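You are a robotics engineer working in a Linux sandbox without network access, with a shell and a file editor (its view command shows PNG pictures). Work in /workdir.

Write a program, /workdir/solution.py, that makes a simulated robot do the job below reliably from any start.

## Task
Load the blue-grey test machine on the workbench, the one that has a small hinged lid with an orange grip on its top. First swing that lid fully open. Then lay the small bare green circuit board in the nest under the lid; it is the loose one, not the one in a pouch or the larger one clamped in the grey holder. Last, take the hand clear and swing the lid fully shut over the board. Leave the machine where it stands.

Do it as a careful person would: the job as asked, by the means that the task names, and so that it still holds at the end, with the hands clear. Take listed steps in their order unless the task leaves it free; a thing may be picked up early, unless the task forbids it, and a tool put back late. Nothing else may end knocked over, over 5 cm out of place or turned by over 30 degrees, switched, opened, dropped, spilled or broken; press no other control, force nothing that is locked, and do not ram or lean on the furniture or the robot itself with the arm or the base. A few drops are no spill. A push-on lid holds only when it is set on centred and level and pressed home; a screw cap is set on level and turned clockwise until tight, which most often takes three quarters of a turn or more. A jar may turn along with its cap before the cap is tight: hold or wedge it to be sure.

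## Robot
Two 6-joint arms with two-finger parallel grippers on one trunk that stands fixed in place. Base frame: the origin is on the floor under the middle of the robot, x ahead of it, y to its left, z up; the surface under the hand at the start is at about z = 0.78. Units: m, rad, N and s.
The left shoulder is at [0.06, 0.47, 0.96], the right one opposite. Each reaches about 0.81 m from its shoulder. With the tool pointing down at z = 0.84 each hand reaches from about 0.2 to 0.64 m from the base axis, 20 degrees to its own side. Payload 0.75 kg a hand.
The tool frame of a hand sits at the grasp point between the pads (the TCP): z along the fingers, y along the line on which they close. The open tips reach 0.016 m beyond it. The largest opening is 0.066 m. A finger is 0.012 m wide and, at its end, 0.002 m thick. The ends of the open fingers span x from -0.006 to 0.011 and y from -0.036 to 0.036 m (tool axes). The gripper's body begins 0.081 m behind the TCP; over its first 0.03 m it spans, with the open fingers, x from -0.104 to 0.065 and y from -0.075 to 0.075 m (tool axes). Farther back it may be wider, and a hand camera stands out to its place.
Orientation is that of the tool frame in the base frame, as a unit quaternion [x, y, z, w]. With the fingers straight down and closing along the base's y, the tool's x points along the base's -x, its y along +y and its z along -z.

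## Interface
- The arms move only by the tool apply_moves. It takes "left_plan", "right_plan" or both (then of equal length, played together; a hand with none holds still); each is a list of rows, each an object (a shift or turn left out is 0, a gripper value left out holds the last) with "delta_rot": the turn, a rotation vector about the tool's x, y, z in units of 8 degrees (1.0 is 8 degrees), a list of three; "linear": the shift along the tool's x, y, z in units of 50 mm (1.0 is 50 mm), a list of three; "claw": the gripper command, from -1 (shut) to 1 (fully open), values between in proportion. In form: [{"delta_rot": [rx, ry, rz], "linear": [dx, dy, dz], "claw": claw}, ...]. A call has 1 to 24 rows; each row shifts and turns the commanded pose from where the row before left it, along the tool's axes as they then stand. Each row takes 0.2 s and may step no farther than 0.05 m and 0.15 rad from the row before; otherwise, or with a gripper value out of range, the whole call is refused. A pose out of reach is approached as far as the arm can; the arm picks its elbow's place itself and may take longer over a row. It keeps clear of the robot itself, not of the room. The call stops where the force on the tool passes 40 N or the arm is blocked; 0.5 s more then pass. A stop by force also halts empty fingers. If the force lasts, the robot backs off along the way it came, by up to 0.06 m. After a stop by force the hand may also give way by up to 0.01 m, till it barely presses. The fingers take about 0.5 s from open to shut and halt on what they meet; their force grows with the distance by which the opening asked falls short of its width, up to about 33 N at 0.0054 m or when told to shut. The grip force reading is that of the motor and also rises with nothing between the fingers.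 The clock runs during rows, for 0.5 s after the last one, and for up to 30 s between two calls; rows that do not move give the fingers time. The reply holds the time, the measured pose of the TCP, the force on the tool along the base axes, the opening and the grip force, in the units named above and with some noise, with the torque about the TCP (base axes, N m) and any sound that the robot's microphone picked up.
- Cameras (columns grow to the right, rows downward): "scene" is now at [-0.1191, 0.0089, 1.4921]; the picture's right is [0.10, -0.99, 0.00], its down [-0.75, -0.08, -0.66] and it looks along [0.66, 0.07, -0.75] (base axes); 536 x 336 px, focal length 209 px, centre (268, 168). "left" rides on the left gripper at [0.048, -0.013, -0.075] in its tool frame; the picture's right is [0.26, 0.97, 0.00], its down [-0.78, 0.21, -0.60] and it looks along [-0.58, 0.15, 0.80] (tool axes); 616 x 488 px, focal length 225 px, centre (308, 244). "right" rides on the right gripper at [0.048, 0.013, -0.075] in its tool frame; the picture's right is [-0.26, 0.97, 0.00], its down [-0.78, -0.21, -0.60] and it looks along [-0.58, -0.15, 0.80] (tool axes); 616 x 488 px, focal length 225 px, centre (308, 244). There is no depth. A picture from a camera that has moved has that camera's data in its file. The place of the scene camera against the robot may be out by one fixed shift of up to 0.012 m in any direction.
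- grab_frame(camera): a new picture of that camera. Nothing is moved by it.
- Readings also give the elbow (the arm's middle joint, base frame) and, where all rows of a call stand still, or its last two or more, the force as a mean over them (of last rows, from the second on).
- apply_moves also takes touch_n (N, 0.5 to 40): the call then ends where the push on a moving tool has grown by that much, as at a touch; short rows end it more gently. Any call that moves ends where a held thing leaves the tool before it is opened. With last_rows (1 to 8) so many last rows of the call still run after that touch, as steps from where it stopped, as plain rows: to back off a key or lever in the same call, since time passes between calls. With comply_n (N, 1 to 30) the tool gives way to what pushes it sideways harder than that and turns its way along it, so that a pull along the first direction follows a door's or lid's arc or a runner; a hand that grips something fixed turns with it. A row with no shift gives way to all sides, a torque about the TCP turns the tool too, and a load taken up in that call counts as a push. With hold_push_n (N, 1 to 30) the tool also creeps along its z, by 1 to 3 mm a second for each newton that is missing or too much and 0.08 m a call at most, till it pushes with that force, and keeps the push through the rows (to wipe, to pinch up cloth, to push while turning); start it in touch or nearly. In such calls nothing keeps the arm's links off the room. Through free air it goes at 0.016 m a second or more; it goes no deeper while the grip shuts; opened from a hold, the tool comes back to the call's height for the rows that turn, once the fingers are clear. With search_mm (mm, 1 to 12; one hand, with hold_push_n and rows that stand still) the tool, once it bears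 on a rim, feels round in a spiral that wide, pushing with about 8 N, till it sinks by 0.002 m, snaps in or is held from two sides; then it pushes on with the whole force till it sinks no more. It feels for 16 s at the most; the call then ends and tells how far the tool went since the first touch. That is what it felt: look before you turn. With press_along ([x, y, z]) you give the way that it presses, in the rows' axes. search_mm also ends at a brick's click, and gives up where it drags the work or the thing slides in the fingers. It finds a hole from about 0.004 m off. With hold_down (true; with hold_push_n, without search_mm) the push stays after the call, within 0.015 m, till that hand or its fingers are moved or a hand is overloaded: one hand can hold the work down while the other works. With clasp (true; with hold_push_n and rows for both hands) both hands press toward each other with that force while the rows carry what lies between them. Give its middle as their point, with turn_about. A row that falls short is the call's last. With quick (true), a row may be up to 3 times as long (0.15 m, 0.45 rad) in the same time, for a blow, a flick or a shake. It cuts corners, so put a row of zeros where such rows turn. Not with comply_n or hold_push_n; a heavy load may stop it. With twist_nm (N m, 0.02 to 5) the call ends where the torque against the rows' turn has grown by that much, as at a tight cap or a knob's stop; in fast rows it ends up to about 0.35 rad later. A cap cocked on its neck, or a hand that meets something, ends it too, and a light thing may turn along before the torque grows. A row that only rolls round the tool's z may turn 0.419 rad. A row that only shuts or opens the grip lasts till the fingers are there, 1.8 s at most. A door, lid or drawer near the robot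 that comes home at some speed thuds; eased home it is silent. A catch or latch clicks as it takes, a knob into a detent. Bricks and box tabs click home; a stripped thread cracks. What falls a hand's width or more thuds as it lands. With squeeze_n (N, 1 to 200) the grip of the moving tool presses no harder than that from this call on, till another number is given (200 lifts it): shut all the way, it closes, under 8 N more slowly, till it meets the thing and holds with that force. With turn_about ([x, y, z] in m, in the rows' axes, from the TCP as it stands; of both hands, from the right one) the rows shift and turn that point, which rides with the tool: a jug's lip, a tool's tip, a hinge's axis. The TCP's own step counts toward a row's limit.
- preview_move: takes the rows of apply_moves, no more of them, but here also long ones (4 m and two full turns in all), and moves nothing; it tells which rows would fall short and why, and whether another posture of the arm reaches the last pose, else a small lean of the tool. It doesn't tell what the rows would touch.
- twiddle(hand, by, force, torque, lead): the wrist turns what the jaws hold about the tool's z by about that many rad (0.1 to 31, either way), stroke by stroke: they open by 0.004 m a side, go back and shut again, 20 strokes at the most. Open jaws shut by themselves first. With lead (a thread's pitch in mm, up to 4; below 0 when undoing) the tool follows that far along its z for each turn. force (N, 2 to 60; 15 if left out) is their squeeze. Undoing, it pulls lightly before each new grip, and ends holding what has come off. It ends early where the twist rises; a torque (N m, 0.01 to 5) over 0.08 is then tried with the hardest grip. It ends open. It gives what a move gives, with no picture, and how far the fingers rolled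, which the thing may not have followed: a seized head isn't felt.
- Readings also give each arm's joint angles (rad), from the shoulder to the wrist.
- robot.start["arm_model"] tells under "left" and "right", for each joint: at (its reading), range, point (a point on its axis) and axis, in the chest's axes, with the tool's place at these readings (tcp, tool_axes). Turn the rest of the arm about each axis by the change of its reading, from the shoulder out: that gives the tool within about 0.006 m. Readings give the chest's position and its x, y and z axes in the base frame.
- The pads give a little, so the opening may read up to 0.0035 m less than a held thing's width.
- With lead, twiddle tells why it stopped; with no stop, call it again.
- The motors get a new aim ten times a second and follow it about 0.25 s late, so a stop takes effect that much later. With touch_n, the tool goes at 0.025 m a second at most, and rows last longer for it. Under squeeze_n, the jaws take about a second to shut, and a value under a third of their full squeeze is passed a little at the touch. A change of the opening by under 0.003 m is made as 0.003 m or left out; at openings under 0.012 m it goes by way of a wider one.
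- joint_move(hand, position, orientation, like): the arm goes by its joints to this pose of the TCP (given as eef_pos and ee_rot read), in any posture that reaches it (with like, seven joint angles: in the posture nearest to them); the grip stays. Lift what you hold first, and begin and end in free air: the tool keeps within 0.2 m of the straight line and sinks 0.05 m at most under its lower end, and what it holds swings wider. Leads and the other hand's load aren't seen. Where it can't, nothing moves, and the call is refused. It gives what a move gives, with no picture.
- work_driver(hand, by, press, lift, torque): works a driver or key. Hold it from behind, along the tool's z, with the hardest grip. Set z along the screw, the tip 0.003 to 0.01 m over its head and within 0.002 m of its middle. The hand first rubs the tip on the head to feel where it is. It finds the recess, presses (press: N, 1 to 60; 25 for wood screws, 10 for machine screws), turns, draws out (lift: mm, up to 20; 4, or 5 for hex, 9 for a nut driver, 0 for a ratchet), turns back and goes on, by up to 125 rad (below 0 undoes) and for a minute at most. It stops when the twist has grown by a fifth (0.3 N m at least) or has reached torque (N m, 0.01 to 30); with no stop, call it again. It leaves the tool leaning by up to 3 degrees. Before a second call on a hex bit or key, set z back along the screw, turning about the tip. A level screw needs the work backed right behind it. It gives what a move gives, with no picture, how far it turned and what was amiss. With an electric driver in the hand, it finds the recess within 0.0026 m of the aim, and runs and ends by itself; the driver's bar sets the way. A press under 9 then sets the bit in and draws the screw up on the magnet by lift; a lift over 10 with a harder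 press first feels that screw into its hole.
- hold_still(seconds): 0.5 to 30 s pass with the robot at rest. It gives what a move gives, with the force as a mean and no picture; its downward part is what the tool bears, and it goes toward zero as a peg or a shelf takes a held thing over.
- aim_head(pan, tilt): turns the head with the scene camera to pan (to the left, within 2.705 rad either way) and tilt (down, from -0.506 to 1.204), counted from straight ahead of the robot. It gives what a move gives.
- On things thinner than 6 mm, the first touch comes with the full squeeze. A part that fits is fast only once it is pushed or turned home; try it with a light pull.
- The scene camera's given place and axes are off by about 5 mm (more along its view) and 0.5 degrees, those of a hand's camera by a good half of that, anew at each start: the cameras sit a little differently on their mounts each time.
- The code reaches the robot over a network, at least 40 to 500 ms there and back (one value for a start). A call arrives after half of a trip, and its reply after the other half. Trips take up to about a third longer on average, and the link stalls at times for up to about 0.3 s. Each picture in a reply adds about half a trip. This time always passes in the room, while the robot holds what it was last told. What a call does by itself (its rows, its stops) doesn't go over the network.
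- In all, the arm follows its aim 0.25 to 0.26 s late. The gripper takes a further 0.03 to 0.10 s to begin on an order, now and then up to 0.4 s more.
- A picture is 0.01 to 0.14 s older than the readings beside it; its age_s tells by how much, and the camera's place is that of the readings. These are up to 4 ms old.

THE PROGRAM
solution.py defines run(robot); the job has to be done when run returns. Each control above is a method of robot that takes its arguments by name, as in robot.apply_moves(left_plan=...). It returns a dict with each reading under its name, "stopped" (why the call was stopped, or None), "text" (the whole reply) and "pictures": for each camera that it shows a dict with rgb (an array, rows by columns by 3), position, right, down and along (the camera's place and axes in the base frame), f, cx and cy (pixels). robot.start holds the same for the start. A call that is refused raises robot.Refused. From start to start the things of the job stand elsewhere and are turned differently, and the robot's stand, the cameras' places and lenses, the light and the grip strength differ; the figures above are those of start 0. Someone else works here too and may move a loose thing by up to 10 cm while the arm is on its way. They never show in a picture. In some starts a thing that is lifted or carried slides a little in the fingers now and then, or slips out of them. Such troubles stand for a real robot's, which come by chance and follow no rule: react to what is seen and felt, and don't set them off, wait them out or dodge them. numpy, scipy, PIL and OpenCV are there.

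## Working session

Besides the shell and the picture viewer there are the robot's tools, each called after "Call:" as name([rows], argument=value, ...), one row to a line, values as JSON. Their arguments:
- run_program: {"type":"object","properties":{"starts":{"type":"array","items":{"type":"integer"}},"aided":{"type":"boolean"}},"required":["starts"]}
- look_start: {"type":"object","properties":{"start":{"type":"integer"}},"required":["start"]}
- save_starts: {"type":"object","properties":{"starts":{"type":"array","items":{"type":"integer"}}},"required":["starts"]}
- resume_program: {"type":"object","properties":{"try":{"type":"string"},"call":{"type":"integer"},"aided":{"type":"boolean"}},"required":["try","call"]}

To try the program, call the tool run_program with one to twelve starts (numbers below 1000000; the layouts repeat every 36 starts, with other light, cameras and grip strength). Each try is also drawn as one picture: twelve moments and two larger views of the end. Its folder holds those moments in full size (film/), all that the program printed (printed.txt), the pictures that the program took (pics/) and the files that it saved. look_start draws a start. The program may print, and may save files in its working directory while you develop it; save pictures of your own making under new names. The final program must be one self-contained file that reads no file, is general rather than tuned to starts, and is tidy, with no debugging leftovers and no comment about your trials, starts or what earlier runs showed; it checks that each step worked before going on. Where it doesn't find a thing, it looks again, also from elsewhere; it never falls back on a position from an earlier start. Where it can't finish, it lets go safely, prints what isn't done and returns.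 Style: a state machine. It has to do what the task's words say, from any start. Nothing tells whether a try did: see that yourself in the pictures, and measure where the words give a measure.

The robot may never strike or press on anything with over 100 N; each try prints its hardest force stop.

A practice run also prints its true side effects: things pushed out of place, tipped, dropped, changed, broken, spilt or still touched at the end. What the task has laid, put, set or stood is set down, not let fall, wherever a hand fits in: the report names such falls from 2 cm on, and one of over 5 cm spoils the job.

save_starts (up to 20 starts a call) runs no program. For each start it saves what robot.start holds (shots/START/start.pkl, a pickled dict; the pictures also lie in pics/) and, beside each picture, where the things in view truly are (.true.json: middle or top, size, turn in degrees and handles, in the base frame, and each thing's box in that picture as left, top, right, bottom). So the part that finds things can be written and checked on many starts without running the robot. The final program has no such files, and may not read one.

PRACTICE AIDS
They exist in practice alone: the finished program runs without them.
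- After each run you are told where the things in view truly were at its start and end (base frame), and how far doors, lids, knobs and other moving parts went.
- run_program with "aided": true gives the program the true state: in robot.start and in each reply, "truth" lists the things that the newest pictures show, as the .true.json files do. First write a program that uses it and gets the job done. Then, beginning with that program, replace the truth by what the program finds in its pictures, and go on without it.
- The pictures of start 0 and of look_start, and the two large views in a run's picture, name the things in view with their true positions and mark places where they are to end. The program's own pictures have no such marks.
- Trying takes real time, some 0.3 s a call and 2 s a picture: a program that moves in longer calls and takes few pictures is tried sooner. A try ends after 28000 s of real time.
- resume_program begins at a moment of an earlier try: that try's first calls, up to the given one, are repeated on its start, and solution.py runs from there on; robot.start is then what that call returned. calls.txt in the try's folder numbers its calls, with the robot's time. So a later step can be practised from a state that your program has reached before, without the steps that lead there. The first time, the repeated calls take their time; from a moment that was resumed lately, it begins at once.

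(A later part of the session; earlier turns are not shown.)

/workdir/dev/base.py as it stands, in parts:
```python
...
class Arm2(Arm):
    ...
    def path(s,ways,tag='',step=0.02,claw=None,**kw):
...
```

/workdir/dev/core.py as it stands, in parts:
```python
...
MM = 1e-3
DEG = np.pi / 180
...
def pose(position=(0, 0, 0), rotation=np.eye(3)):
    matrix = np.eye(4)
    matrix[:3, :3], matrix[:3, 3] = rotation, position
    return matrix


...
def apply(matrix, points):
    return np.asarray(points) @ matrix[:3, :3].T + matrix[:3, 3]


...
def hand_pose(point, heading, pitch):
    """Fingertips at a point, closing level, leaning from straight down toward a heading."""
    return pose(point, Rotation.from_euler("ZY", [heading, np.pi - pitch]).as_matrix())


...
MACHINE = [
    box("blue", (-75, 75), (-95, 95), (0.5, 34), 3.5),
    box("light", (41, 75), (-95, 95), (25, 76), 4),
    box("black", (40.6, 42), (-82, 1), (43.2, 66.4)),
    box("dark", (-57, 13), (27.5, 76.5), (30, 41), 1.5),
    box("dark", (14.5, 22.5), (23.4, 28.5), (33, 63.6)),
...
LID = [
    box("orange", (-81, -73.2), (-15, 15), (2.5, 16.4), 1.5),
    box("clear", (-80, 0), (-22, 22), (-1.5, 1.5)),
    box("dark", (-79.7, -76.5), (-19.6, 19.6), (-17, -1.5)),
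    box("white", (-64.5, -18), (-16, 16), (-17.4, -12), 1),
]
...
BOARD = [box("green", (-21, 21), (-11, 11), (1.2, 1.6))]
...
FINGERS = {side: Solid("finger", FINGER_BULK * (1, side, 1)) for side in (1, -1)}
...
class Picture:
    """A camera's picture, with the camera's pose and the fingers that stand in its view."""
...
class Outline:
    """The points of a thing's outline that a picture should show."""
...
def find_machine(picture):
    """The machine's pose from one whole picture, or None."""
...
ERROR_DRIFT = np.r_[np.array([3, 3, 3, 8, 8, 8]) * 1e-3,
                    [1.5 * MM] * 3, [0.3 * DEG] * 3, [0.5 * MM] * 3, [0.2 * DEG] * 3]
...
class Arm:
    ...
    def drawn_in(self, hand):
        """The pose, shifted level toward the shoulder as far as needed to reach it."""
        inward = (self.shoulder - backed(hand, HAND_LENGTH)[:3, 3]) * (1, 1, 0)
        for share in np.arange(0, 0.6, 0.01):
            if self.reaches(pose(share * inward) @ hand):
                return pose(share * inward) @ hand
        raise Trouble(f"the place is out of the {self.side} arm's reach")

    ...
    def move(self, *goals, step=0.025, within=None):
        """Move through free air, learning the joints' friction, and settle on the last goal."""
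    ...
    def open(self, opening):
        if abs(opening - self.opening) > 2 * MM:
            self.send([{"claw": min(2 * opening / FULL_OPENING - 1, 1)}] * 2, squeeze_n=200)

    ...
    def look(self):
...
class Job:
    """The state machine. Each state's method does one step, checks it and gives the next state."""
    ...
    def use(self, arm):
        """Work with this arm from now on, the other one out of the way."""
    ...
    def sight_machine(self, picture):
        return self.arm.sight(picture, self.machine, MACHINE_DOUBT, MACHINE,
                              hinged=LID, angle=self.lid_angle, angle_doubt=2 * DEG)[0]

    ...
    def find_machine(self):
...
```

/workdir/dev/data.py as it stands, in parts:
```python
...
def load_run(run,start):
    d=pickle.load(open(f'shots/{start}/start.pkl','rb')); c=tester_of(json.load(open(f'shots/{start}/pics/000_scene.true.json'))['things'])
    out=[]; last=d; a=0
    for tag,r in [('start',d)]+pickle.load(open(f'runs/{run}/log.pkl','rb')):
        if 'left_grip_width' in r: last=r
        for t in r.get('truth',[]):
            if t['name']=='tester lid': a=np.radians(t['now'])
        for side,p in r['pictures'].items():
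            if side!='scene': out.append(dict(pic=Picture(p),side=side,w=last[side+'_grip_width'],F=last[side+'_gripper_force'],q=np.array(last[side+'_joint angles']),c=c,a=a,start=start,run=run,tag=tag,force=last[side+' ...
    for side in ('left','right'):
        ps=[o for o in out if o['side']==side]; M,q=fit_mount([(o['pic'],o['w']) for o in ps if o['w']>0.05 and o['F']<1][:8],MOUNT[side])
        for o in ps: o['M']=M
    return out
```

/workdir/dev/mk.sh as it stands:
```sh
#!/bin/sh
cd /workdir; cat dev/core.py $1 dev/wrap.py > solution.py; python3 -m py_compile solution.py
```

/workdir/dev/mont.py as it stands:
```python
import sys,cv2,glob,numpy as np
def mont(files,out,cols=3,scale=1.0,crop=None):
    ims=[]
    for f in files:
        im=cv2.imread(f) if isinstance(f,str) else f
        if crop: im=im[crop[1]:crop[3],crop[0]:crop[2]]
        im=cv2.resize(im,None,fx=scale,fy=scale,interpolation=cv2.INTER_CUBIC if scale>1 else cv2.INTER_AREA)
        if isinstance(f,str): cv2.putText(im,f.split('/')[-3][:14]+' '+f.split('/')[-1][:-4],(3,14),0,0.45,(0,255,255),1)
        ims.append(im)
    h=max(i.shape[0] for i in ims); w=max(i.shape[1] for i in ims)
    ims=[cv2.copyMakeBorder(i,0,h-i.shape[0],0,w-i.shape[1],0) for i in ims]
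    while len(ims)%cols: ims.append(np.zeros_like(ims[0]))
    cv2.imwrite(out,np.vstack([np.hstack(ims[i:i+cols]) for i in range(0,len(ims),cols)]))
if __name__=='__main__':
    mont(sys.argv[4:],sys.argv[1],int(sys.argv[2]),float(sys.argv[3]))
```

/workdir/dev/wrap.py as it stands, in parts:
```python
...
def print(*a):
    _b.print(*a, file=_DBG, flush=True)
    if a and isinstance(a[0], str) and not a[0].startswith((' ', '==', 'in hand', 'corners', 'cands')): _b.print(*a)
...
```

```bash
cd /workdir; cat > dev/show.py <<'E'
"""draw the fits of a run: show.py run n1 n2 ... (call numbers) -> v/fit.png"""
import sys,pickle,glob,json; sys.path.insert(0,'dev')
from core import *
from mont import mont
from PIL import Image
def pics(run):
    out={}
    for l in pickle.load(open(run+'/log.pkl','rb')):
        if l['kind']=='look': out[l['n']]=l
    files=[f for f in sorted(glob.glob(run+'/pics/*.png')) if not f.split('/')[-1].startswith('000') and 'scene' not in f]
    for (n,l),f in zip(sorted(out.items()),files): l['file']=f; assert l['side'] in f
    return out
def load(l):
    d=json.load(open(l['file'][:-4]+'.json')); d['rgb']=np.array(Image.open(l['file']).convert('RGB'))
    if 'f' not in d: d.update(f=d.get('focal_px',d.get('focal')))
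    p=Picture(d); p.camera=l['camera']; p.raw=d['rgb']
    p.fingers=[(solid, inv(l['mount']) @ pose((0, side * l['opening'] / 2, 0))) for side, solid in FINGERS.items()]
    return p
if __name__=='__main__':
    run='runs/'+sys.argv[1]; P=pics(run); log=pickle.load(open(run+'/log.pkl','rb')); ims=[]
    for n in map(int,sys.argv[2:]):
        p=load(P[n]); im=np.ascontiguousarray(p.raw[...,::-1])
        for f in log:
            if f['kind']=='fit' and f['n']==n:
                o=Outline(p,MACHINE if f['machine'] else BOARD,LID if f['machine'] else (),f['place'],f['angle'],3*MM)
                for x in o.pixels: im[int(round(x[1])),int(round(x[0]))]=(0,0,255) if f['machine'] else (255,0,255)
        cv2.putText(im,f'{sys.argv[1]} {n}',(3,14),0,0.5,(255,0,0),1); ims.append(im)
    mont(ims,'v/fit.png',min(3,len(ims)),1.0 if len(ims)>2 else 1.5)
E
cat runs/011_start5/pics/005_left.json 2>/dev/null || cat $(ls runs/011_start5/pics/*left.json | sed -n 2p); echo; grep -v -e '->' runs/011_start5/debug.txt | sed -n 14,48p | cut -c1-210
```

```text
{"position": [0.3099, 0.0872, 1.001], "right": [-0.2442, 0.9675, -0.0661], "down": [0.5947, 0.2033, 0.7778], "along": [0.7659, 0.1507, -0.625], "f": 225.0, "cx": 308.0, "cy": 244.0, "age_s": 0.034}
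   [16] left shut 12: w 29.8 force 14.2
      TRUE board [0.287, -0.174, 0.785] yaw 13.0 tilt 0 lid 95.0
   [23] sight left machine share 0.69 n 406 lid 95.3 innov [-2.4  0.1 -1.  -0.2  0.2  0.2] dhand [ 2.  -0.4  0.9  0.2 -0.2 -0.2] err [-6.8 -7.7  0.7 -6.   1.5  7.2] at [431.3  48.9 780. ] yaw -0.3 0.5s
   LID MEASURED 95.4
== FIND_BOARD call 23 t 40.3
      TRUE board [0.287, -0.174, 0.785] yaw 13.0 tilt 0 lid 95.0
      TRUE board [0.287, -0.174, 0.785] yaw 13.0 tilt 0 lid 95.0
   mount right share 0.91 [ 1.6  0.3 -0.7  0.  -0.   0.3]
   [27] sight right machine share 0.79 n 353 lid 95.4 innov [-11.9  12.1  -0.    2.2   1.7   0.9] dhand [ 6.8 -5.7  0.4 -2.2 -1.7 -0.9] err [ 6.8 -5.7  0.4 -2.2 -1.7 -0.9] at [431.5  48.9 779.4] yaw -0.3 0.5s
   LID MEASURED 95.4
      TRUE board [0.287, -0.174, 0.785] yaw 13.0 tilt 0 lid 95.0
   [29] sight right board share 0.56 n 110 lid 0.0 innov [ 1.4 -5.6  3.5 -0.1  0.1  2.8] dhand [0. 0. 0. 0. 0. 0.] err [ 3.3 -7.3 -0.7 -2.6 -0.8 -0.7]  0.1s
   [29] sight right board share 0.58 n 110 lid 0.0 innov [ 1.4  5.3  6.2  0.1 -1.2  9.8] dhand [0. 0. 0. 0. 0. 0.] err [ 3.3 -7.3 -0.7 -2.6 -0.8 -0.7]  0.1s
      TRUE board [0.287, -0.174, 0.785] yaw 13.0 tilt 0 lid 95.0
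   [31] sight right board share 0.55 n 110 lid 0.0 innov [-0.4  3.2  3.6  0.5 -0.2 -1.3] dhand [0. 0. 0. 0. 0. 0.] err [ 4.1 -7.1 -0.7 -2.5 -1.  -0.7]  0.1s
   [31] sight right board share 0.55 n 94 lid 0.0 innov [ 1.6  3.8 -0.4  0.3 -0.1 10. ] dhand [0. 0. 0. 0. 0. 0.] err [ 4.1 -7.1 -0.7 -2.5 -1.  -0.7]  0.1s
      TRUE board [0.287, -0.174, 0.785] yaw 13.0 tilt 0 lid 95.0
   [33] sight right board share 0.53 n 110 lid 0.0 innov [  4.5  -5.2   2.8  -0.5  -0.5 -41.1] dhand [0. 0. 0. 0. 0. 0.] err [ 0.6 -7.  -0.7 -2.4 -0.2 -0.7]  0.1s
   [33] sight right board share 0.22 n 110 lid 0.0 innov [-3.1  1.9 -0.1  0.2  0.3  0.4] dhand [0. 0. 0. 0. 0. 0.] err [ 0.6 -7.  -0.7 -2.4 -0.2 -0.7]  0.1s
   [33] sight right board share 0.08 n 72 lid 0.0 innov [-0.1  2.5 -0.5  0.2  0.1  0.2] dhand [0. 0. 0. 0. 0. 0.] err [ 0.6 -7.  -0.7 -2.4 -0.2 -0.7]  0.1s
   [33] sight right board share 0.50 n 54 lid 0.0 innov [ 0.6 -0.6  0.1 -0.  -0.  -2.7] dhand [0. 0. 0. 0. 0. 0.] err [ 0.6 -7.  -0.7 -2.4 -0.2 -0.7]  0.1s
   [33] sight right board share 0.30 n 110 lid 0.0 innov [26.9  2.1  0.2  0.2 -2.5  6.9] dhand [0. 0. 0. 0. 0. 0.] err [ 0.6 -7.  -0.7 -2.4 -0.2 -0.7]  0.1s
      TRUE board [0.287, -0.174, 0.785] yaw 13.0 tilt 0 lid 95.0
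   [35] sight right board share 0.98 n 110 lid 0.0 innov [-0.1  0.6  0.2 -0.   0.1 -5.8] dhand [ 0.1 -0.2 -0.1  0.  -0.1  0.2] err [ 5.3 -6.3 -0.7 -2.3 -1.5 -0.1] at [ 288.2 -171.4  780. ] yaw 12.4 0.1s
== PICK_BOARD call 35 t 73.4
      TRUE board [0.287, -0.174, 0.785] yaw 13.0 tilt 0 lid 95.0
   [38] sight left machine share 0.00 n 0 lid 95.4 innov [ 0.  0.  0.  0. -0.  0.] dhand [0. 0. 0. 0. 0. 0.] err [-5.7 -6.1  5.9 -3.4  5.   7.3]  0.0s
   [38] sight left board share 0.45 n 110 lid 0.0 innov [-6.1 -2.4  2.2 -0.7  0.5 17.6] dhand [0. 0. 0. 0. 0. 0.] err [-5.7 -6.1  5.9 -3.4  5.   7.3]  0.1s
   [38] sight left board share 0.18 n 110 lid 0.0 innov [-1.5  3.3 -0.8  0.4  0.2 -3.5] dhand [0. 0. 0. 0. 0. 0.] err [-5.7 -6.1  5.9 -3.4  5.   7.3]  0.1s
PICK_BOARD: the board is not where it was
== FIND_BOARD call 39 t 85.7
      TRUE board [0.287, -0.174, 0.785] yaw 13.0 tilt 0 lid 95.0
   [42] sight right board share 1.00 n 110 lid 0.0 innov [-0.9 -0.2  0.9 -0.1  0.2  6.2] dhand [ 0.2 -0.  -0.8  0.2 -0.2 -0.2] err [ 5.8 -6.2 -1.5 -2.1 -1.7 -0.2] at [ 288.5 -170.8  780. ] yaw 12.1 0.1s
== PICK_BOARD call 42 t 92.2
      TRUE board [0.287, -0.174, 0.785] yaw 13.0 tilt 0 lid 95.0
```

```bash
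cd /workdir; grep -e 'sight' runs/011_start5/debug.txt | head -5 | cut -c1-210; grep -e '^   \[3[5-9]' runs/011_start5/debug.txt | grep -e '->'; python3 dev/show.py 011_start5 5 29 31 33 35 38;  grep -v -e '->' runs/011_start0/debug.txt | sed -n 14,62p | cut -c1-190 | grep -v "n [0-7] "
```

```text
   [5] sight left machine share 0.84 n 372 lid 0.2 innov [ 5.7 14.6 -4.3  5.7 -1.9 -7.5] dhand [-7.6 -7.5  1.1 -5.6  1.9  7.4] err [-7.6 -7.5  1.1 -5.6  1.9  7.4] at [429.8  49.2 778.7] yaw -0.4 0.4s
   [7] sight left machine share 0.81 n 362 lid 0.3 innov [-1.4  0.5 -1.3  0.1  0.1  0. ] dhand [ 1.  -0.3  0.9 -0.1 -0.1 -0. ] err [-6.8 -7.6  1.3 -5.8  1.7  7.3] at [431.2  48.8 779.9] yaw -0.3 0.5s
   [9] sight left machine share 0.84 n 334 lid -0.7 innov [ 2.9 -0.1  1.6  0.6 -0.1 -0.1] dhand [-2.6  0.6 -1.7 -0.5  0.1  0.1] err [-9.7 -5.3 -1.7 -6.8  2.2  7.2] at [431.5  48.7 780.1] yaw -0.3 0.4s
   [23] sight left machine share 0.69 n 406 lid 95.3 innov [-2.4  0.1 -1.  -0.2  0.2  0.2] dhand [ 2.  -0.4  0.9  0.2 -0.2 -0.2] err [-6.8 -7.7  0.7 -6.   1.5  7.2] at [431.3  48.9 780. ] yaw -0.3 0.5s
   [27] sight right machine share 0.79 n 353 lid 95.4 innov [-11.9  12.1  -0.    2.2   1.7   0.9] dhand [ 6.8 -5.7  0.4 -2.2 -1.7 -0.9] err [ 6.8 -5.7  0.4 -2.2 -1.7 -0.9] at [431.5  48.9 779.4] yaw -0.3 0.5s
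   [36 t78.8] right -> [ 270.1 -329.1 1000. ] miss [-0.9 -0.4  3.8  0.8 -0.6 -0.1] w 66.0 F [9.5, 8.3, 3.4]
   [37 t83.4] left -> [ 280.1 -134.7  853.1] miss [ 0.5 -0.9 -1.9  0.2 -0.5 -0.1] w 65.8 F [2.9, -6.7, 5.1]
   [39 t85.7] left -> [ 276.7 -116.6  884.9] miss [  0.9   0.3 -11.3   1.3   0.1   0.1] w 65.8 F [8.7, -24.8, -1.8]
   [15] left shut 30: w 29.5 force 32.6
   [17] left shut 12: w 29.8 force 13.6
      TRUE board [0.413, -0.278, 0.785] yaw 200.0 tilt 0 lid 92.0
   [24] sight left machine share 0.69 n 401 lid 93.8 innov [ 1.2  1.8 -1.  -0.2 -0.1 -0.3] dhand [-1.1 -2.2  1.2  0.1  0.1  0.2] err [ 4.6  6.8  1.3 -0.9  3.5  6.2] at [433.8 -48.8 780. ] ya
   LID MEASURED 93.7
== FIND_BOARD call 24 t 39.8
      TRUE board [0.413, -0.278, 0.785] yaw 200.0 tilt 0 lid 92.0
      TRUE board [0.413, -0.278, 0.785] yaw 200.0 tilt 0 lid 92.0
   mount right share 0.94 [-2.   1.1 -2.3  0.  -0.1  0. ]
   [28] sight right machine share 0.88 n 387 lid 93.7 innov [  8.4 -14.4  -5.3  -3.4  -1.5  -1.3] dhand [-3.5  4.8  3.6  3.4  1.5  1.3] err [-3.5  4.8  3.6  3.4  1.5  1.3] at [433.9 -48.4 77
   LID MEASURED 93.7
      TRUE board [0.413, -0.278, 0.785] yaw 200.0 tilt 0 lid 92.0
   [30] sight right board share 1.00 n 110 lid 0.0 innov [-0.9 -0.   1.2 -0.   0.1  2.4] dhand [ 0.1 -0.1 -1.2  0.  -0.1 -0. ] err [-0.1  5.2  2.2  3.6  0.6  0.7] at [ 412.3 -276.7  780. ] y
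== PICK_BOARD call 30 t 53.7
      TRUE board [0.413, -0.278, 0.785] yaw 200.0 tilt 0 lid 92.0
   [32] sight right machine share 1.00 n 28 lid 93.7 innov [-4.2  2.6  2.1  0.5  1.1 -0.1] dhand [0. 0. 0. 0. 0. 0.] err [0.4 5.1 2.2 3.1 1.  0.4]  0.2s
   [32] sight right board share 0.94 n 110 lid 0.0 innov [-1.5 -0.2  0.8 -0.   0.3  2.6] dhand [ 0.5  0.2 -0.8  0.1 -0.3 -0. ] err [0.8 5.3 1.4 3.2 0.7 0.4] at [ 414.3 -277.5  780. ] yaw 20.
      TRUE board [0.413, -0.278, 0.785] yaw 200.0 tilt 0 lid 92.0
   [35] sight right board share 0.96 n 110 lid 0.0 innov [-1.1  0.6  0.7  0.  -0.   2.5] dhand [ 0.3 -0.1 -0.6 -0.   0.  -0. ] err [1.7 5.  0.6 3.  0.7 0.1] at [ 415.8 -277.9  780. ] yaw 20.
   SET DOWN at -0.3
   [38] right shut 14: w 21.4 force 11.2
== PASS_BOARD call 39 t 68.8
      text: ['stopped in row 13 (right hand): the held thing left the tool; the commanded pose is now the measured one']
PASS_BOARD: the right arm was stopped: stopped in row 13 (right hand): the held thing left the tool; the commanded pose is now the measured one
== FIND_BOARD call 42 t 75.3
      TRUE board [0.306, -0.177, 0.785] yaw 194.0 tilt 0 lid 92.0
   [45] sight right board share 0.98 n 110 lid 0.0 innov [ 0.2 -0.6 -0.4 -0.2  0.1 -3.4] dhand [-0.2  0.2  0.5  0.2 -0.   0. ] err [-3.1  5.5  1.3  3.9  1.3  0.8] at [ 308.1 -176.5  780. ] y
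== PICK_BOARD call 45 t 78.2
      TRUE board [0.306, -0.177, 0.785] yaw 194.0 tilt 0 lid 92.0
   [48] sight left machine share 0.86 n 69 lid 93.7 innov [-0.  -0.1  3.1  0.9 -0.7 -0.4] dhand [0. 0. 0. 0. 0. 0.] err [7.6 7.5 1.9 0.8 4.6 5.8]  0.2s
   [48] sight left board share 0.65 n 110 lid 0.0 innov [-6.7  5.1  3.9 -1.2  0.3  8. ] dhand [0. 0. 0. 0. 0. 0.] err [7.6 7.5 1.9 0.8 4.6 5.8]  0.1s
PICK_BOARD: the board is not where it was
== FIND_BOARD call 49 t 90.2
      TRUE board [0.306, -0.177, 0.785] yaw 194.0 tilt 0 lid 92.0
   [52] sight right board share 0.99 n 110 lid 0.0 innov [-0.3  0.8  0.6 -0.   0.2 -3.6] dhand [ 0.1 -0.3 -0.6  0.1 -0.2  0.1] err [-2.5  5.2  0.6  4.   1.   0.8] at [ 308.6 -177.1  780. ] y
== PICK_BOARD call 52 t 96.5
      TRUE board [0.306, -0.177, 0.785] yaw 194.0 tilt 0 lid 92.0
   [55] sight left machine share 0.92 n 96 lid 93.7 innov [-0.3  0.7  3.3  1.1 -0.6 -0.1] dhand [ 1.3  0.3 -0.1 -1.1  0.6  0.2] err [ 8.9  7.7  1.8 -0.3  5.3  5.9] at [433.9 -48.7 780.1] yaw
   [55] sight left board share 0.47 n 110 lid 0.0 innov [-0.9  2.8  0.  -0.1 -0.  -3.2] dhand [0. 0. 0. 0. 0. 0.] err [ 8.9  7.7  1.8 -0.3  5.3  5.9]  0.1s
PICK_BOARD: the board is not where it was
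== FIND_BOARD call 56 t 108.1
      TRUE board [0.306, -0.177, 0.785] yaw 194.0 tilt 0 lid 92.0
   [59] sight right board share 0.98 n 110 lid 0.0 innov [-0.8 -0.3  1.2 -0.1  0.2 -3.1] dhand [ 0.1  0.1 -1.2  0.2 -0.2  0.1] err [-2.5  5.3 -0.7  4.2  0.8  0.9] at [ 308.9 -176.6  780. ] y
== PICK_BOARD call 59 t 114.4
      TRUE board [0.306, -0.177, 0.785] yaw 194.0 tilt 0 lid 92.0
   [62] sight left machine share 0.73 n 90 lid 93.7 innov [ 1.   0.   1.1  0.7  0.6 -0.2] dhand [-1.3  0.2 -1.4 -0.6 -0.6  0.2] err [ 7.6  8.1  0.1 -1.   4.6  6.2] at [433.9 -48.7 780.2] yaw
   [62] sight left board share 0.45 n 110 lid 0.0 innov [-0.7  2.4  0.1 -0.1 -0.  -3. ] dhand [0. 0. 0. 0. 0. 0.] err [ 7.6  8.1  0.1 -1.   4.6  6.2]  0.1s
PICK_BOARD: the board is not where it was
```

View /workdir/v/fit.png

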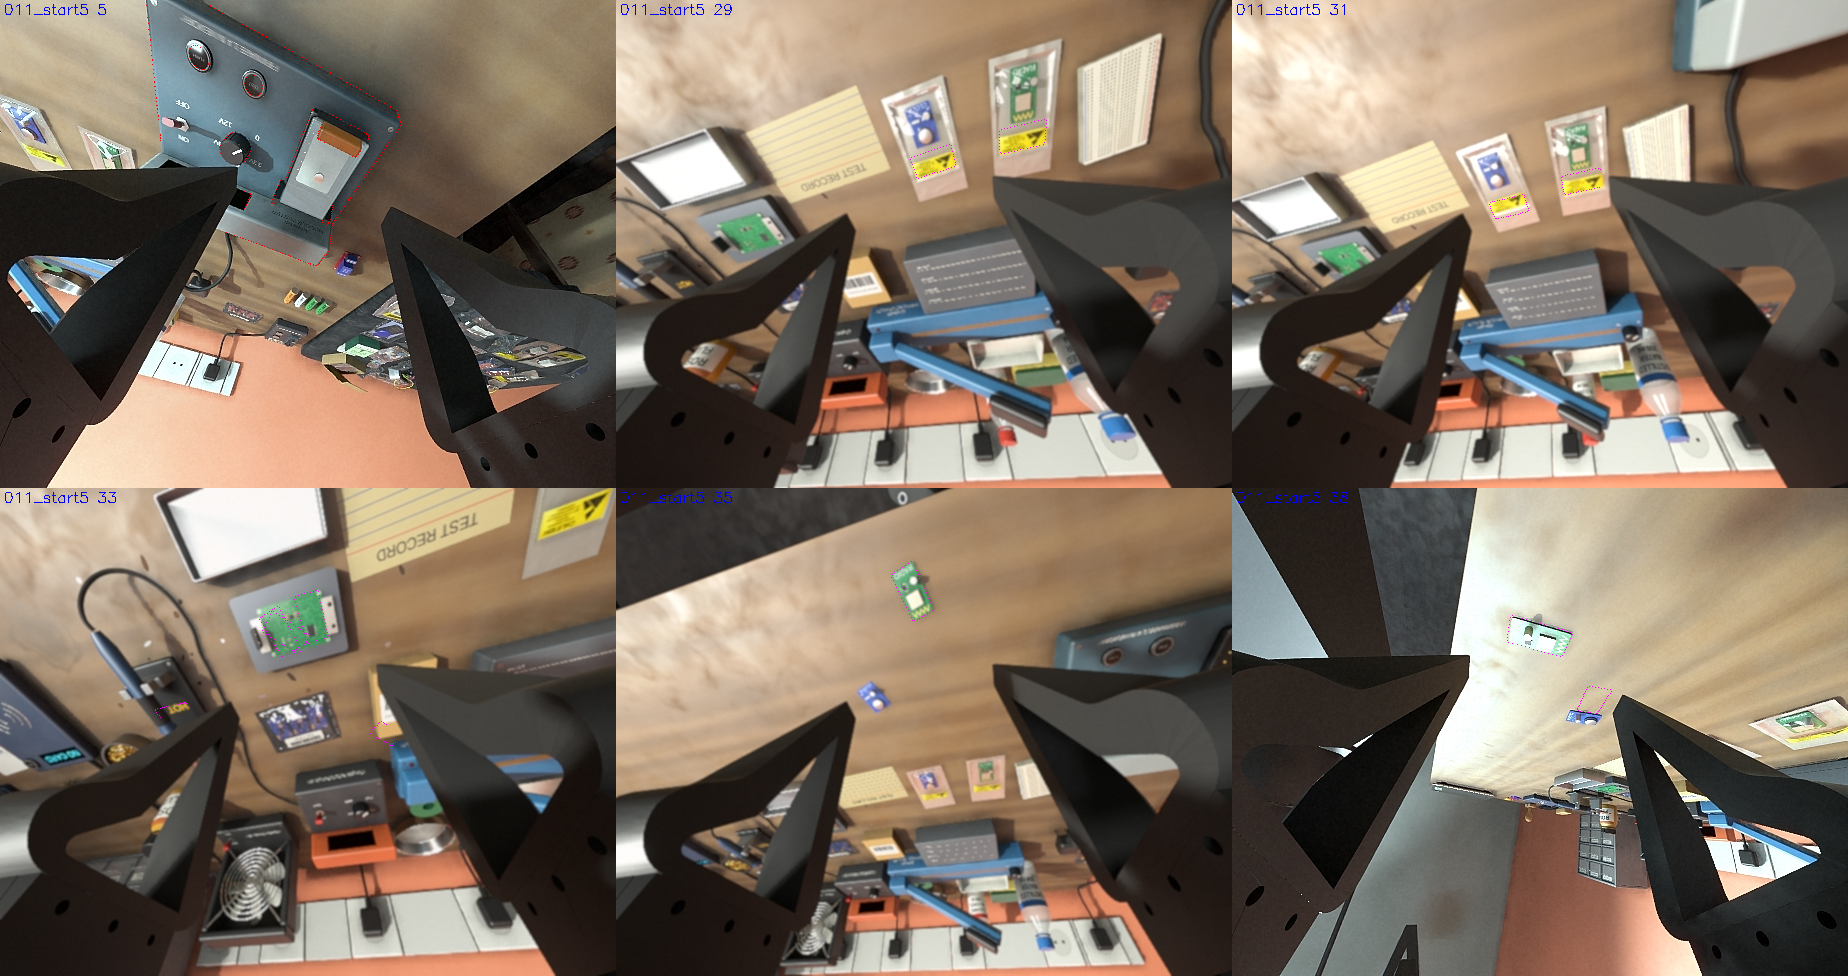

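```bash
cd /workdir; sed -n 12,33p runs/011_start0/debug.txt | cut -c1-170; echo; grep -n -B14 -A3 "missed" runs/011_start17/debug.txt | cut -c1-200; tail -26 runs/011_start17/debug.txt | cut -c1-170
cat > dev/e6.py <<'E'


def run(robot):
    job = Job(robot); job.find_machine(); M = job.machine
    for arm in job.arms:
        job.use(arm)
        s = arm.inward
        for (x, y, z, h, p) in [(-55,0,145,0,15),(-55,0,145,35,15),(-30,0,145,70,15),(0,0,145,105,10),(-55,0,145,-30,5),(-30,0,145,-60,0),(-55,0,100,0,0),(-55,0,100,0,35),
                                (-125,0,80,0,22),(-125,-60,50,30,0),(-60,-150,70,70,0),(0,-170,70,90,0),(60,-170,70,120,0),(-100,-220,100,60,10),(-55,-52,145,0,15)]:
            try:
                arm.move(arm.drawn_in(hand_pose(apply(M, (x*MM, s*y*MM, z*MM+0.02)), s*h*DEG, p*DEG)))
                arm.doubt += np.diag((ERROR_DRIFT*2)**2)
                job.sight_machine(arm.look())
            except Trouble as t: print(' ', t)
E
dev/mk.sh dev/e6.py
```

```text
      TRUE board [0.413, -0.278, 0.785] yaw 200.0 tilt 0 lid -0.0
   mount left share 0.87 [-0.3  3.4  5.2 -0.   0.1 -0. ]
   [7] sight left machine share 0.81 n 358 lid 0.2 innov [ 1.2 -1.   0.7 -0.1 -0.2 -0.2] dhand [-0.8  0.6 -0.4  0.1  0.2  0.1] err [ 6.5  8.   1.5 -0.7  3.5  5.8] at [434
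   LID MEASURED 0.2
   [8 t17.5] left -> [362.2   3.4 877.3] miss [-0.1 -0.3 -1.2  0.2  0.4 -0.3] w 66.0 F [9.5, -21.2, -2.5]
      TRUE board [0.413, -0.278, 0.785] yaw 200.0 tilt 0 lid -0.0
   [9] sight left machine share 0.93 n 314 lid 0.1 innov [ 0.6 -1.2  1.2  0.4  0.2 -0.2] dhand [-0.9  1.4 -1.5 -0.3 -0.1  0.2] err [ 6.9 10.8 -0.7 -1.4  3.2  6.3] at [433
   [11 t20.3] left -> [369.8   3.4 861. ] miss [-2.7 -0.4  0.1 -0.4  0.  -0.2] w 53.9 F [-8.5, 18.0, 0.7]
   [12 t21.3] left -> [369.8   3.4 861. ] miss [-1.7 -0.4 -2.4  0.1  0.5 -0.2] w 53.9 F [-8.9, 20.0, -0.2]
   [13 t22.2] left -> [369.8   3.4 861. ] miss [ 1.5  0.2  3.4 -0.2 -0.5  0.3] w 53.9 F [2.2, -6.7, -6.9]
   [14 t23.5] left -> [374.9   3.3 850.1] miss [-0.3 -1.1  0.4 -0.2 -0.2  0.2] w 53.9 F [-3.9, 6.8, 3.1]
   [15] left shut 30: w 29.5 force 32.6
   [16 t27.2] left -> [389.9   3.3 885.5] miss [ -6.4  -0.4 -11.2   0.5   1.   -0. ] w 29.8 F [-2.1, 1.4, -13.6]
   [17] left shut 12: w 29.8 force 13.6
   [18 t33.1] left -> [479.2   3.  913.9] miss [-1.9  0.7  1.9  0.4  0.4  0.1] w 29.8 F [-21.8, 29.7, 1.9]
   [19 t34.0] left -> [477.4   3.7 915.9] miss [ 1.   0.1  0.1  0.1 -0.1 -0.1] w 29.8 F [-21.0, 31.4, -1.3]
   [21 t36.5] left -> [462.    8.3 940. ] miss [-0.5  0.5 -5.2  0.7  0.4 -0.1] w 53.9 F [17.8, -25.3, 2.0]
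   [22 t38.5] left -> [379.    3.3 925. ] miss [-1.2  1.3 -7.2  0.8 -0.1 -0.3] w 53.9 F [-0.2, 1.4, 2.0]
      TRUE board [0.413, -0.278, 0.785] yaw 200.0 tilt 0 lid 92.0
   [24] sight left machine share 0.69 n 401 lid 93.8 innov [ 1.2  1.8 -1.  -0.2 -0.1 -0.3] dhand [-1.1 -2.2  1.2  0.1  0.1  0.2] err [ 4.6  6.8  1.3 -0.9  3.5  6.2] at [4
   LID MEASURED 93.7
== FIND_BOARD call 24 t 39.8

41-== PICK_BOARD call 28 t 53.7
42-   [29 t59.4] right -> [ 270.1 -329.  1000. ] miss [-0.2 -0.7  1.9  0.7 -0.6  0. ] w 65.9 F [10.5, 8.2, 2.9]
43-   [30 t63.7] left -> [344.3 -93.6 853.1] miss [ 0.7 -0.4  3.3  0.3 -0.3 -0. ] w 65.7 F [3.1, -4.9, 5.4]
44-      TRUE board [0.37, -0.129, 0.785] yaw 208.0 tilt 0 lid 94.3
45-   [31] sight left machine share 0.61 n 118 lid 95.6 innov [ 1.  -0.5  1.9  1.   0.9 -0.4] dhand [-1.4  0.8 -2.1 -0.9 -0.9  0.5] err [-9.1  1.7  1.  -1.9  2.4  4. ] at [473.7   0.2 780.2] yaw -0.0 
46-   [31] sight left board share 0.92 n 110 lid 0.0 innov [-0.5  1.8  0.  -0.2  0.  -0.7] dhand [ 0.1 -0.3  0.1  0.2  0.1  0.1] err [-9.   1.4  1.1 -1.7  2.5  4.1] at [ 362.  -128.7  780. ] yaw 29.4 
47-   [33 t67.8] left -> [ 357.9 -121.3  798.3] miss [ 0.6  0.2 -0.6  0.5 -0.3 -0.1] w 59.9 F [-12.7, 24.9, 1.9]
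48-      TRUE board [0.37, -0.129, 0.785] yaw 208.0 tilt 0 lid 94.3
49-   [34] sight left machine share 0.43 n 28 lid 95.6 innov [-0.1 -1.2  0.6 -0.  -0.  -0. ] dhand [ 0.  0.  0. -0.  0. -0.] err [-9.1  1.2  1.2 -1.7  2.4  4.1]  0.2s
50-   [34] sight left board share 0.91 n 110 lid 0.0 innov [ 0.3  2.8  0.4 -0.7  0.2 -2.1] dhand [ 0.1 -0.1 -0.3  0.6  0.2  0.1] err [-8.9  1.1  0.8 -1.   2.6  4.2] at [ 360.4 -128.1  780. ] yaw 28.0 
51-   [35 t70.5] left -> [ 360.4 -128.1  781. ] miss [ 1.  -0.3  0.9  0.3 -0.   0.4] w 59.9 F [-12.4, 23.3, 6.2]
52-   [36 t71.5] left -> [ 360.4 -128.1  778. ] miss [ 1.4 -1.5  4.7  0.  -0.1 -0.2] w 59.9 F [-3.5, 6.3, 1.3]
53-   SET DOWN at 0.2
54-   [37] left shut 14: w 21.9 force 10.9
55:PICK_BOARD: the fingers missed the board
56-   [39 t77.5] left -> [ 353.7 -114.   818.6] miss [  0.6   1.2 -10.    0.5   0.3  -0. ] w 31.9 F [14.7, -24.8, -4.3]
57-== FIND_BOARD call 39 t 77.5
58-   [40 t82.1] left -> [ 270.3  329.  1000. ] miss [-0.3 -1.7 -0.9 -0.9 -0.8  0.1] w 31.9 F [10.3, -7.7, 2.2]
      TRUE board [0.461, 0.05, 0.822] yaw 180.0 tilt 0 lid 94.3
   [92] sight left machine share 0.67 n 313 lid 94.0 innov [ 0.5  0.3 -0.7 -0.  -0.3 -0. ] dhand [-0.2 -0.3  0.8 -0.   0.2  0. ] err [-9.7  1.   0.4 -2.6  2.2  3.9] at [4
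   [92] sight left board share 1.00 n 110 lid 0.0 innov [-4.6 -0.3  3.1  1.5  0.7 -5.9] dhand [ 0.   0.  -0.1 -0.  -0.  -0. ] err [-9.7  1.1  0.3 -2.6  2.2  3.9] at [452.
corners [22.  12.3  5.1] 1.627754131110452
== SHUT_LID call 92 t 160.0
   [93 t163.0] left -> [418.8  52.1 925. ] miss [ 0.8  1.  -1.2  0.1  0.2  0.5] w 65.9 F [-1.4, 2.4, -6.8]
      TRUE board [0.461, 0.05, 0.822] yaw 180.0 tilt 0 lid 94.3
   [94] sight left machine share 0.75 n 416 lid 95.7 innov [-1.2  0.  -1.3 -0.4  0.1  0.1] dhand [ 0.9 -0.6  1.3  0.3 -0.1 -0.1] err [-9.1 -0.4  2.2 -2.1  2.1  3.5] at [4
   LID MEASURED 95.7
   [95 t167.3] left -> [501.7  52.  942.3] miss [-0.9 -0.2 -0.6 -0.   0.1 -0.2] w 65.9 F [-18.2, 21.2, -4.8]
      TRUE board [0.461, 0.05, 0.822] yaw 180.0 tilt 0 lid 94.3
   [96] sight left machine share 0.78 n 279 lid 95.1 innov [ 0.2 -0.6  0.6 -0.2 -0.2 -0.2] dhand [ 0.   0.2 -0.5  0.2  0.2  0.2] err [-8.7 -0.2  1.1 -2.5  2.2  3.4] at [4
   [98 t170.3] left -> [509.3  52.  926. ] miss [-0.3 -0.  -1.6  0.1  0.3  0.1] w 54.0 F [2.4, -3.9, 6.1]
   [99 t171.5] left -> [514.4  52.  915.1] miss [ 0.6  0.5 -0.8  0.3  0.1 -0.1] w 54.0 F [1.4, -3.0, 4.5]
   [100] left shut 12: w 29.8 force 9.3
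      text: ['heard: click']
   [102 t181.7] left -> [413.7  52.1 842.8] miss [ 3.6  1.9  4.7  0.1 -0.6 -0.2] w 29.8 F [4.1, -2.2, 8.8]
   [103 t182.8] left -> [417.3  53.9 847.5] miss [ 0.1  0.   0.   0.  -0.2  0. ] w 29.8 F [4.3, -7.2, 9.1]
   [105 t185.4] left -> [403.   53.3 873.2] miss [-2.6  2.  -2.8  0.4  0.  -0.2] w 54.0 F [12.2, -15.4, -4.4]
   [106 t186.9] left -> [418.8  52.1 925. ] miss [-1.1  1.   3.6 -0.1 -0.2  0. ] w 54.0 F [-13.8, 17.1, -3.6]
      TRUE board [0.459, 0.053, 0.822] yaw 180.0 tilt 0 lid -0.0
   [108] sight left machine share 0.93 n 376 lid -0.1 innov [-3.5  3.5  0.2  0.4  0.3  0. ] dhand [ 2.6 -2.3 -0.8 -0.4 -0.3 -0. ] err [-6.4 -2.4  1.1 -2.4  1.9  3.6] at [
   LID MEASURED -0.1
   [109 t192.1] left -> [410.4  51.7 966.2] miss [ 1.1 -0.8  1.8 -0.1 -0.1  0.1] w 65.9 F [0.2, 1.8, -8.9]
   [110 t195.1] left -> [ 270.3  329.  1000. ] miss [-1.3  2.1  2.1 -1.  -0.8  0.1] w 65.9 F [9.3, -7.4, 2.2]
Done.
```

Call:
run_program(starts=[5,0], aided=true)

```text
start 5: the program ran to its end; ended at 110 s after 68 calls; force stops 0; side effects: none; picture: runs/012_start5/film.png
truly, at the start (base frame, m): tester lid middle [0.399, 0.102, 0.84], turned to -0.0 degrees (shut 0.0, open 95.0); radio module middle [0.287, -0.174, 0.785], turned -77.0 degrees; tester nest top [0.408, 0.102, 0.817], turned -90.0 degrees; tester power switch middle [0.428, -0.022, 0.828], turned to -0.0 degrees (shut 0.0, open 50.0); flash button middle [0.378, -0.008, 0.816], slid to -0.0 (shut 0.0, open 0.002); tester pressure plate middle [0.408, 0.102, 0.826], slid to -0.0 (shut 0.0, open 0.012); test button middle [0.378, 0.032, 0.816], slid to -0.0 (shut 0.0, open 0.002); voltage dial middle [0.43, 0.028, 0.823], turned to 0.0 degrees (shut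 0.0, open 270.0); module tester middle [0.43, 0.05, 0.818], turned -90.0 degrees; clock module middle [0.38, -0.25, 0.785], turned -70.0 degrees; relay module middle [0.55, 0.15, 0.789], turned -102.0 degrees; relay module middle [0.56, 0.21, 0.789], turned -85.0 degrees; unsealed pouch middle [0.565, -0.13, 0.786], turned -92.0 degrees; breadboard middle [0.575, -0.053, 0.784], turned -83.0 degrees; unsealed pouch middle [0.565, -0.22, 0.786], turned -87.0 degrees; module tester cord middle [0.632, 0.014, 0.809]
truly, at the end (base frame, m): tester lid middle [0.399, 0.102, 0.84], turned to -0.0 degrees (shut 0.0, open 95.0); radio module middle [0.287, -0.174, 0.785], turned -77.0 degrees; tester nest top [0.408, 0.102, 0.817], turned -90.0 degrees; flash button middle [0.378, -0.008, 0.816], slid to -0.0 (shut 0.0, open 0.002); tester power switch middle [0.428, -0.022, 0.828], turned to -0.0 degrees (shut 0.0, open 50.0); test button middle [0.378, 0.032, 0.816], slid to -0.0 (shut 0.0, open 0.002); voltage dial middle [0.43, 0.028, 0.823], turned to 0.0 degrees (shut 0.0, open 270.0); tester pressure plate middle [0.408, 0.102, 0.826], slid to -0.0 (shut 0.0, open 0.012); module tester middle [0.43, 0.05, 0.818], turned -90.0 degrees; breadboard middle [0.575, -0.053, 0.784], turned -83.0 degrees; unsealed pouch middle [0.565, -0.13, 0.786], turned -92.0 degrees; module tester cord middle [0.632, 0.014, 0.809]; clock module middle [0.38, -0.25, 0.785], turned -70.0 degrees; relay module middle [0.56, 0.21, 0.789], turned -85.0 degrees; unsealed pouch middle [0.565, -0.22, 0.786], turned -87.0 degrees; module tester plug middle [0.75, 0.0, 0.801], turned -90.0 degrees
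truly, parts that move: tester lid turns from 0 (shut) to 95 (open) degrees: -0 at the start, -0 to -0 on the way, -0 at the end; tester power switch turns from 0 (shut) to 50 (open) degrees: -0 at the start, -0 to -0 on the way, -0 at the end; flash button slides from 0 (shut) to 2 (open) mm: -0 at the start, -0 to -0 on the way, -0 at the end; tester pressure plate slides from 0 (shut) to 12 (open) mm: -0 at the start, -0 to -0 on the way, -0 at the end; test button slides from 0 (shut) to 2 (open) mm: -0 at the start, -0 to -0 on the way, -0 at the end; voltage dial turns from 0 (shut) to 270 (open) degrees: 0 at the start, 0 to 0 on the way, 0 at the end; small carton flap turns from 0 (shut) to 88 (open) degrees: 0 at the start, 0 to 0 on the way, 0 at the end

start 0: the program ran to its end; ended at 104 s after 68 calls; force stops 0; side effects: none; picture: runs/012_start0/film.png
truly, at the start (base frame, m): tester lid middle [0.399, 0.002, 0.84], turned to -0.0 degrees (shut 0.0, open 95.0); radio module middle [0.413, -0.278, 0.785], turned 110.0 degrees; tester nest top [0.408, 0.002, 0.817], turned -90.0 degrees; tester pressure plate middle [0.408, 0.002, 0.826], slid to -0.0 (shut 0.0, open 0.012); test button middle [0.378, -0.068, 0.816], slid to -0.0 (shut 0.0, open 0.002); voltage dial middle [0.43, -0.072, 0.823], turned to 0.0 degrees (shut 0.0, open 270.0); module tester middle [0.43, -0.05, 0.818], turned -90.0 degrees; tester power switch middle [0.428, -0.122, 0.828], turned to -0.0 degrees (shut 0.0, open 50.0); flash button middle [0.378, -0.108, 0.816], slid to -0.0 (shut 0.0, open 0.002); clock module middle [0.38, -0.35, 0.785], turned -70.0 degrees; unsealed pouch middle [0.565, -0.23, 0.786], turned -92.0 degrees; unsealed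 pouch middle [0.565, -0.32, 0.786], turned -87.0 degrees; relay module middle [0.55, 0.05, 0.789], turned -102.0 degrees; relay module middle [0.56, 0.11, 0.789], turned -85.0 degrees; breadboard middle [0.575, -0.153, 0.784], turned -83.0 degrees; index card middle [0.54, -0.43, 0.78], turned -87.0 degrees
truly, at the end (base frame, m): tester lid middle [0.399, 0.002, 0.84], turned to -0.0 degrees (shut 0.0, open 95.0); radio module middle [0.413, -0.278, 0.785], turned 110.0 degrees; tester nest top [0.408, 0.002, 0.817], turned -90.0 degrees; tester power switch middle [0.428, -0.122, 0.828], turned to -0.0 degrees (shut 0.0, open 50.0); flash button middle [0.378, -0.108, 0.816], slid to -0.0 (shut 0.0, open 0.002); test button middle [0.378, -0.068, 0.816], slid to -0.0 (shut 0.0, open 0.002); voltage dial middle [0.43, -0.072, 0.823], turned to 0.0 degrees (shut 0.0, open 270.0); tester pressure plate middle [0.408, 0.002, 0.826], slid to -0.0 (shut 0.0, open 0.012); module tester middle [0.43, -0.05, 0.818], turned -90.0 degrees; breadboard middle [0.575, -0.153, 0.784], turned -83.0 degrees; unsealed pouch middle [0.565, -0.23, 0.786], turned -92.0 degrees; module tester cord middle [0.632, -0.086, 0.809]; clock module middle [0.38, -0.35, 0.785], turned -70.0 degrees; relay module middle [0.56, 0.11, 0.789], turned -85.0 degrees; unsealed pouch middle [0.565, -0.32, 0.786], turned -87.0 degrees; motor multipack middle [0.572, 0.394, 0.793], turned -90.0 degrees
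truly, parts that move: tester lid turns from 0 (shut) to 95 (open) degrees: -0 at the start, -0 to -0 on the way, -0 at the end; tester pressure plate slides from 0 (shut) to 12 (open) mm: -0 at the start, -0 to -0 on the way, -0 at the end; test button slides from 0 (shut) to 2 (open) mm: -0 at the start, -0 to -0 on the way, -0 at the end; voltage dial turns from 0 (shut) to 270 (open) degrees: 0 at the start, 0 to 0 on the way, 0 at the end; tester power switch turns from 0 (shut) to 50 (open) degrees: -0 at the start, -0 to -0 on the way, -0 at the end; flash button slides from 0 (shut) to 2 (open) mm: -0 at the start, -0 to -0 on the way, -0 at the end; small carton flap turns from 0 (shut) to 88 (open) degrees: 0 at the start, 0 to 0 on the way, 0 at the end
```

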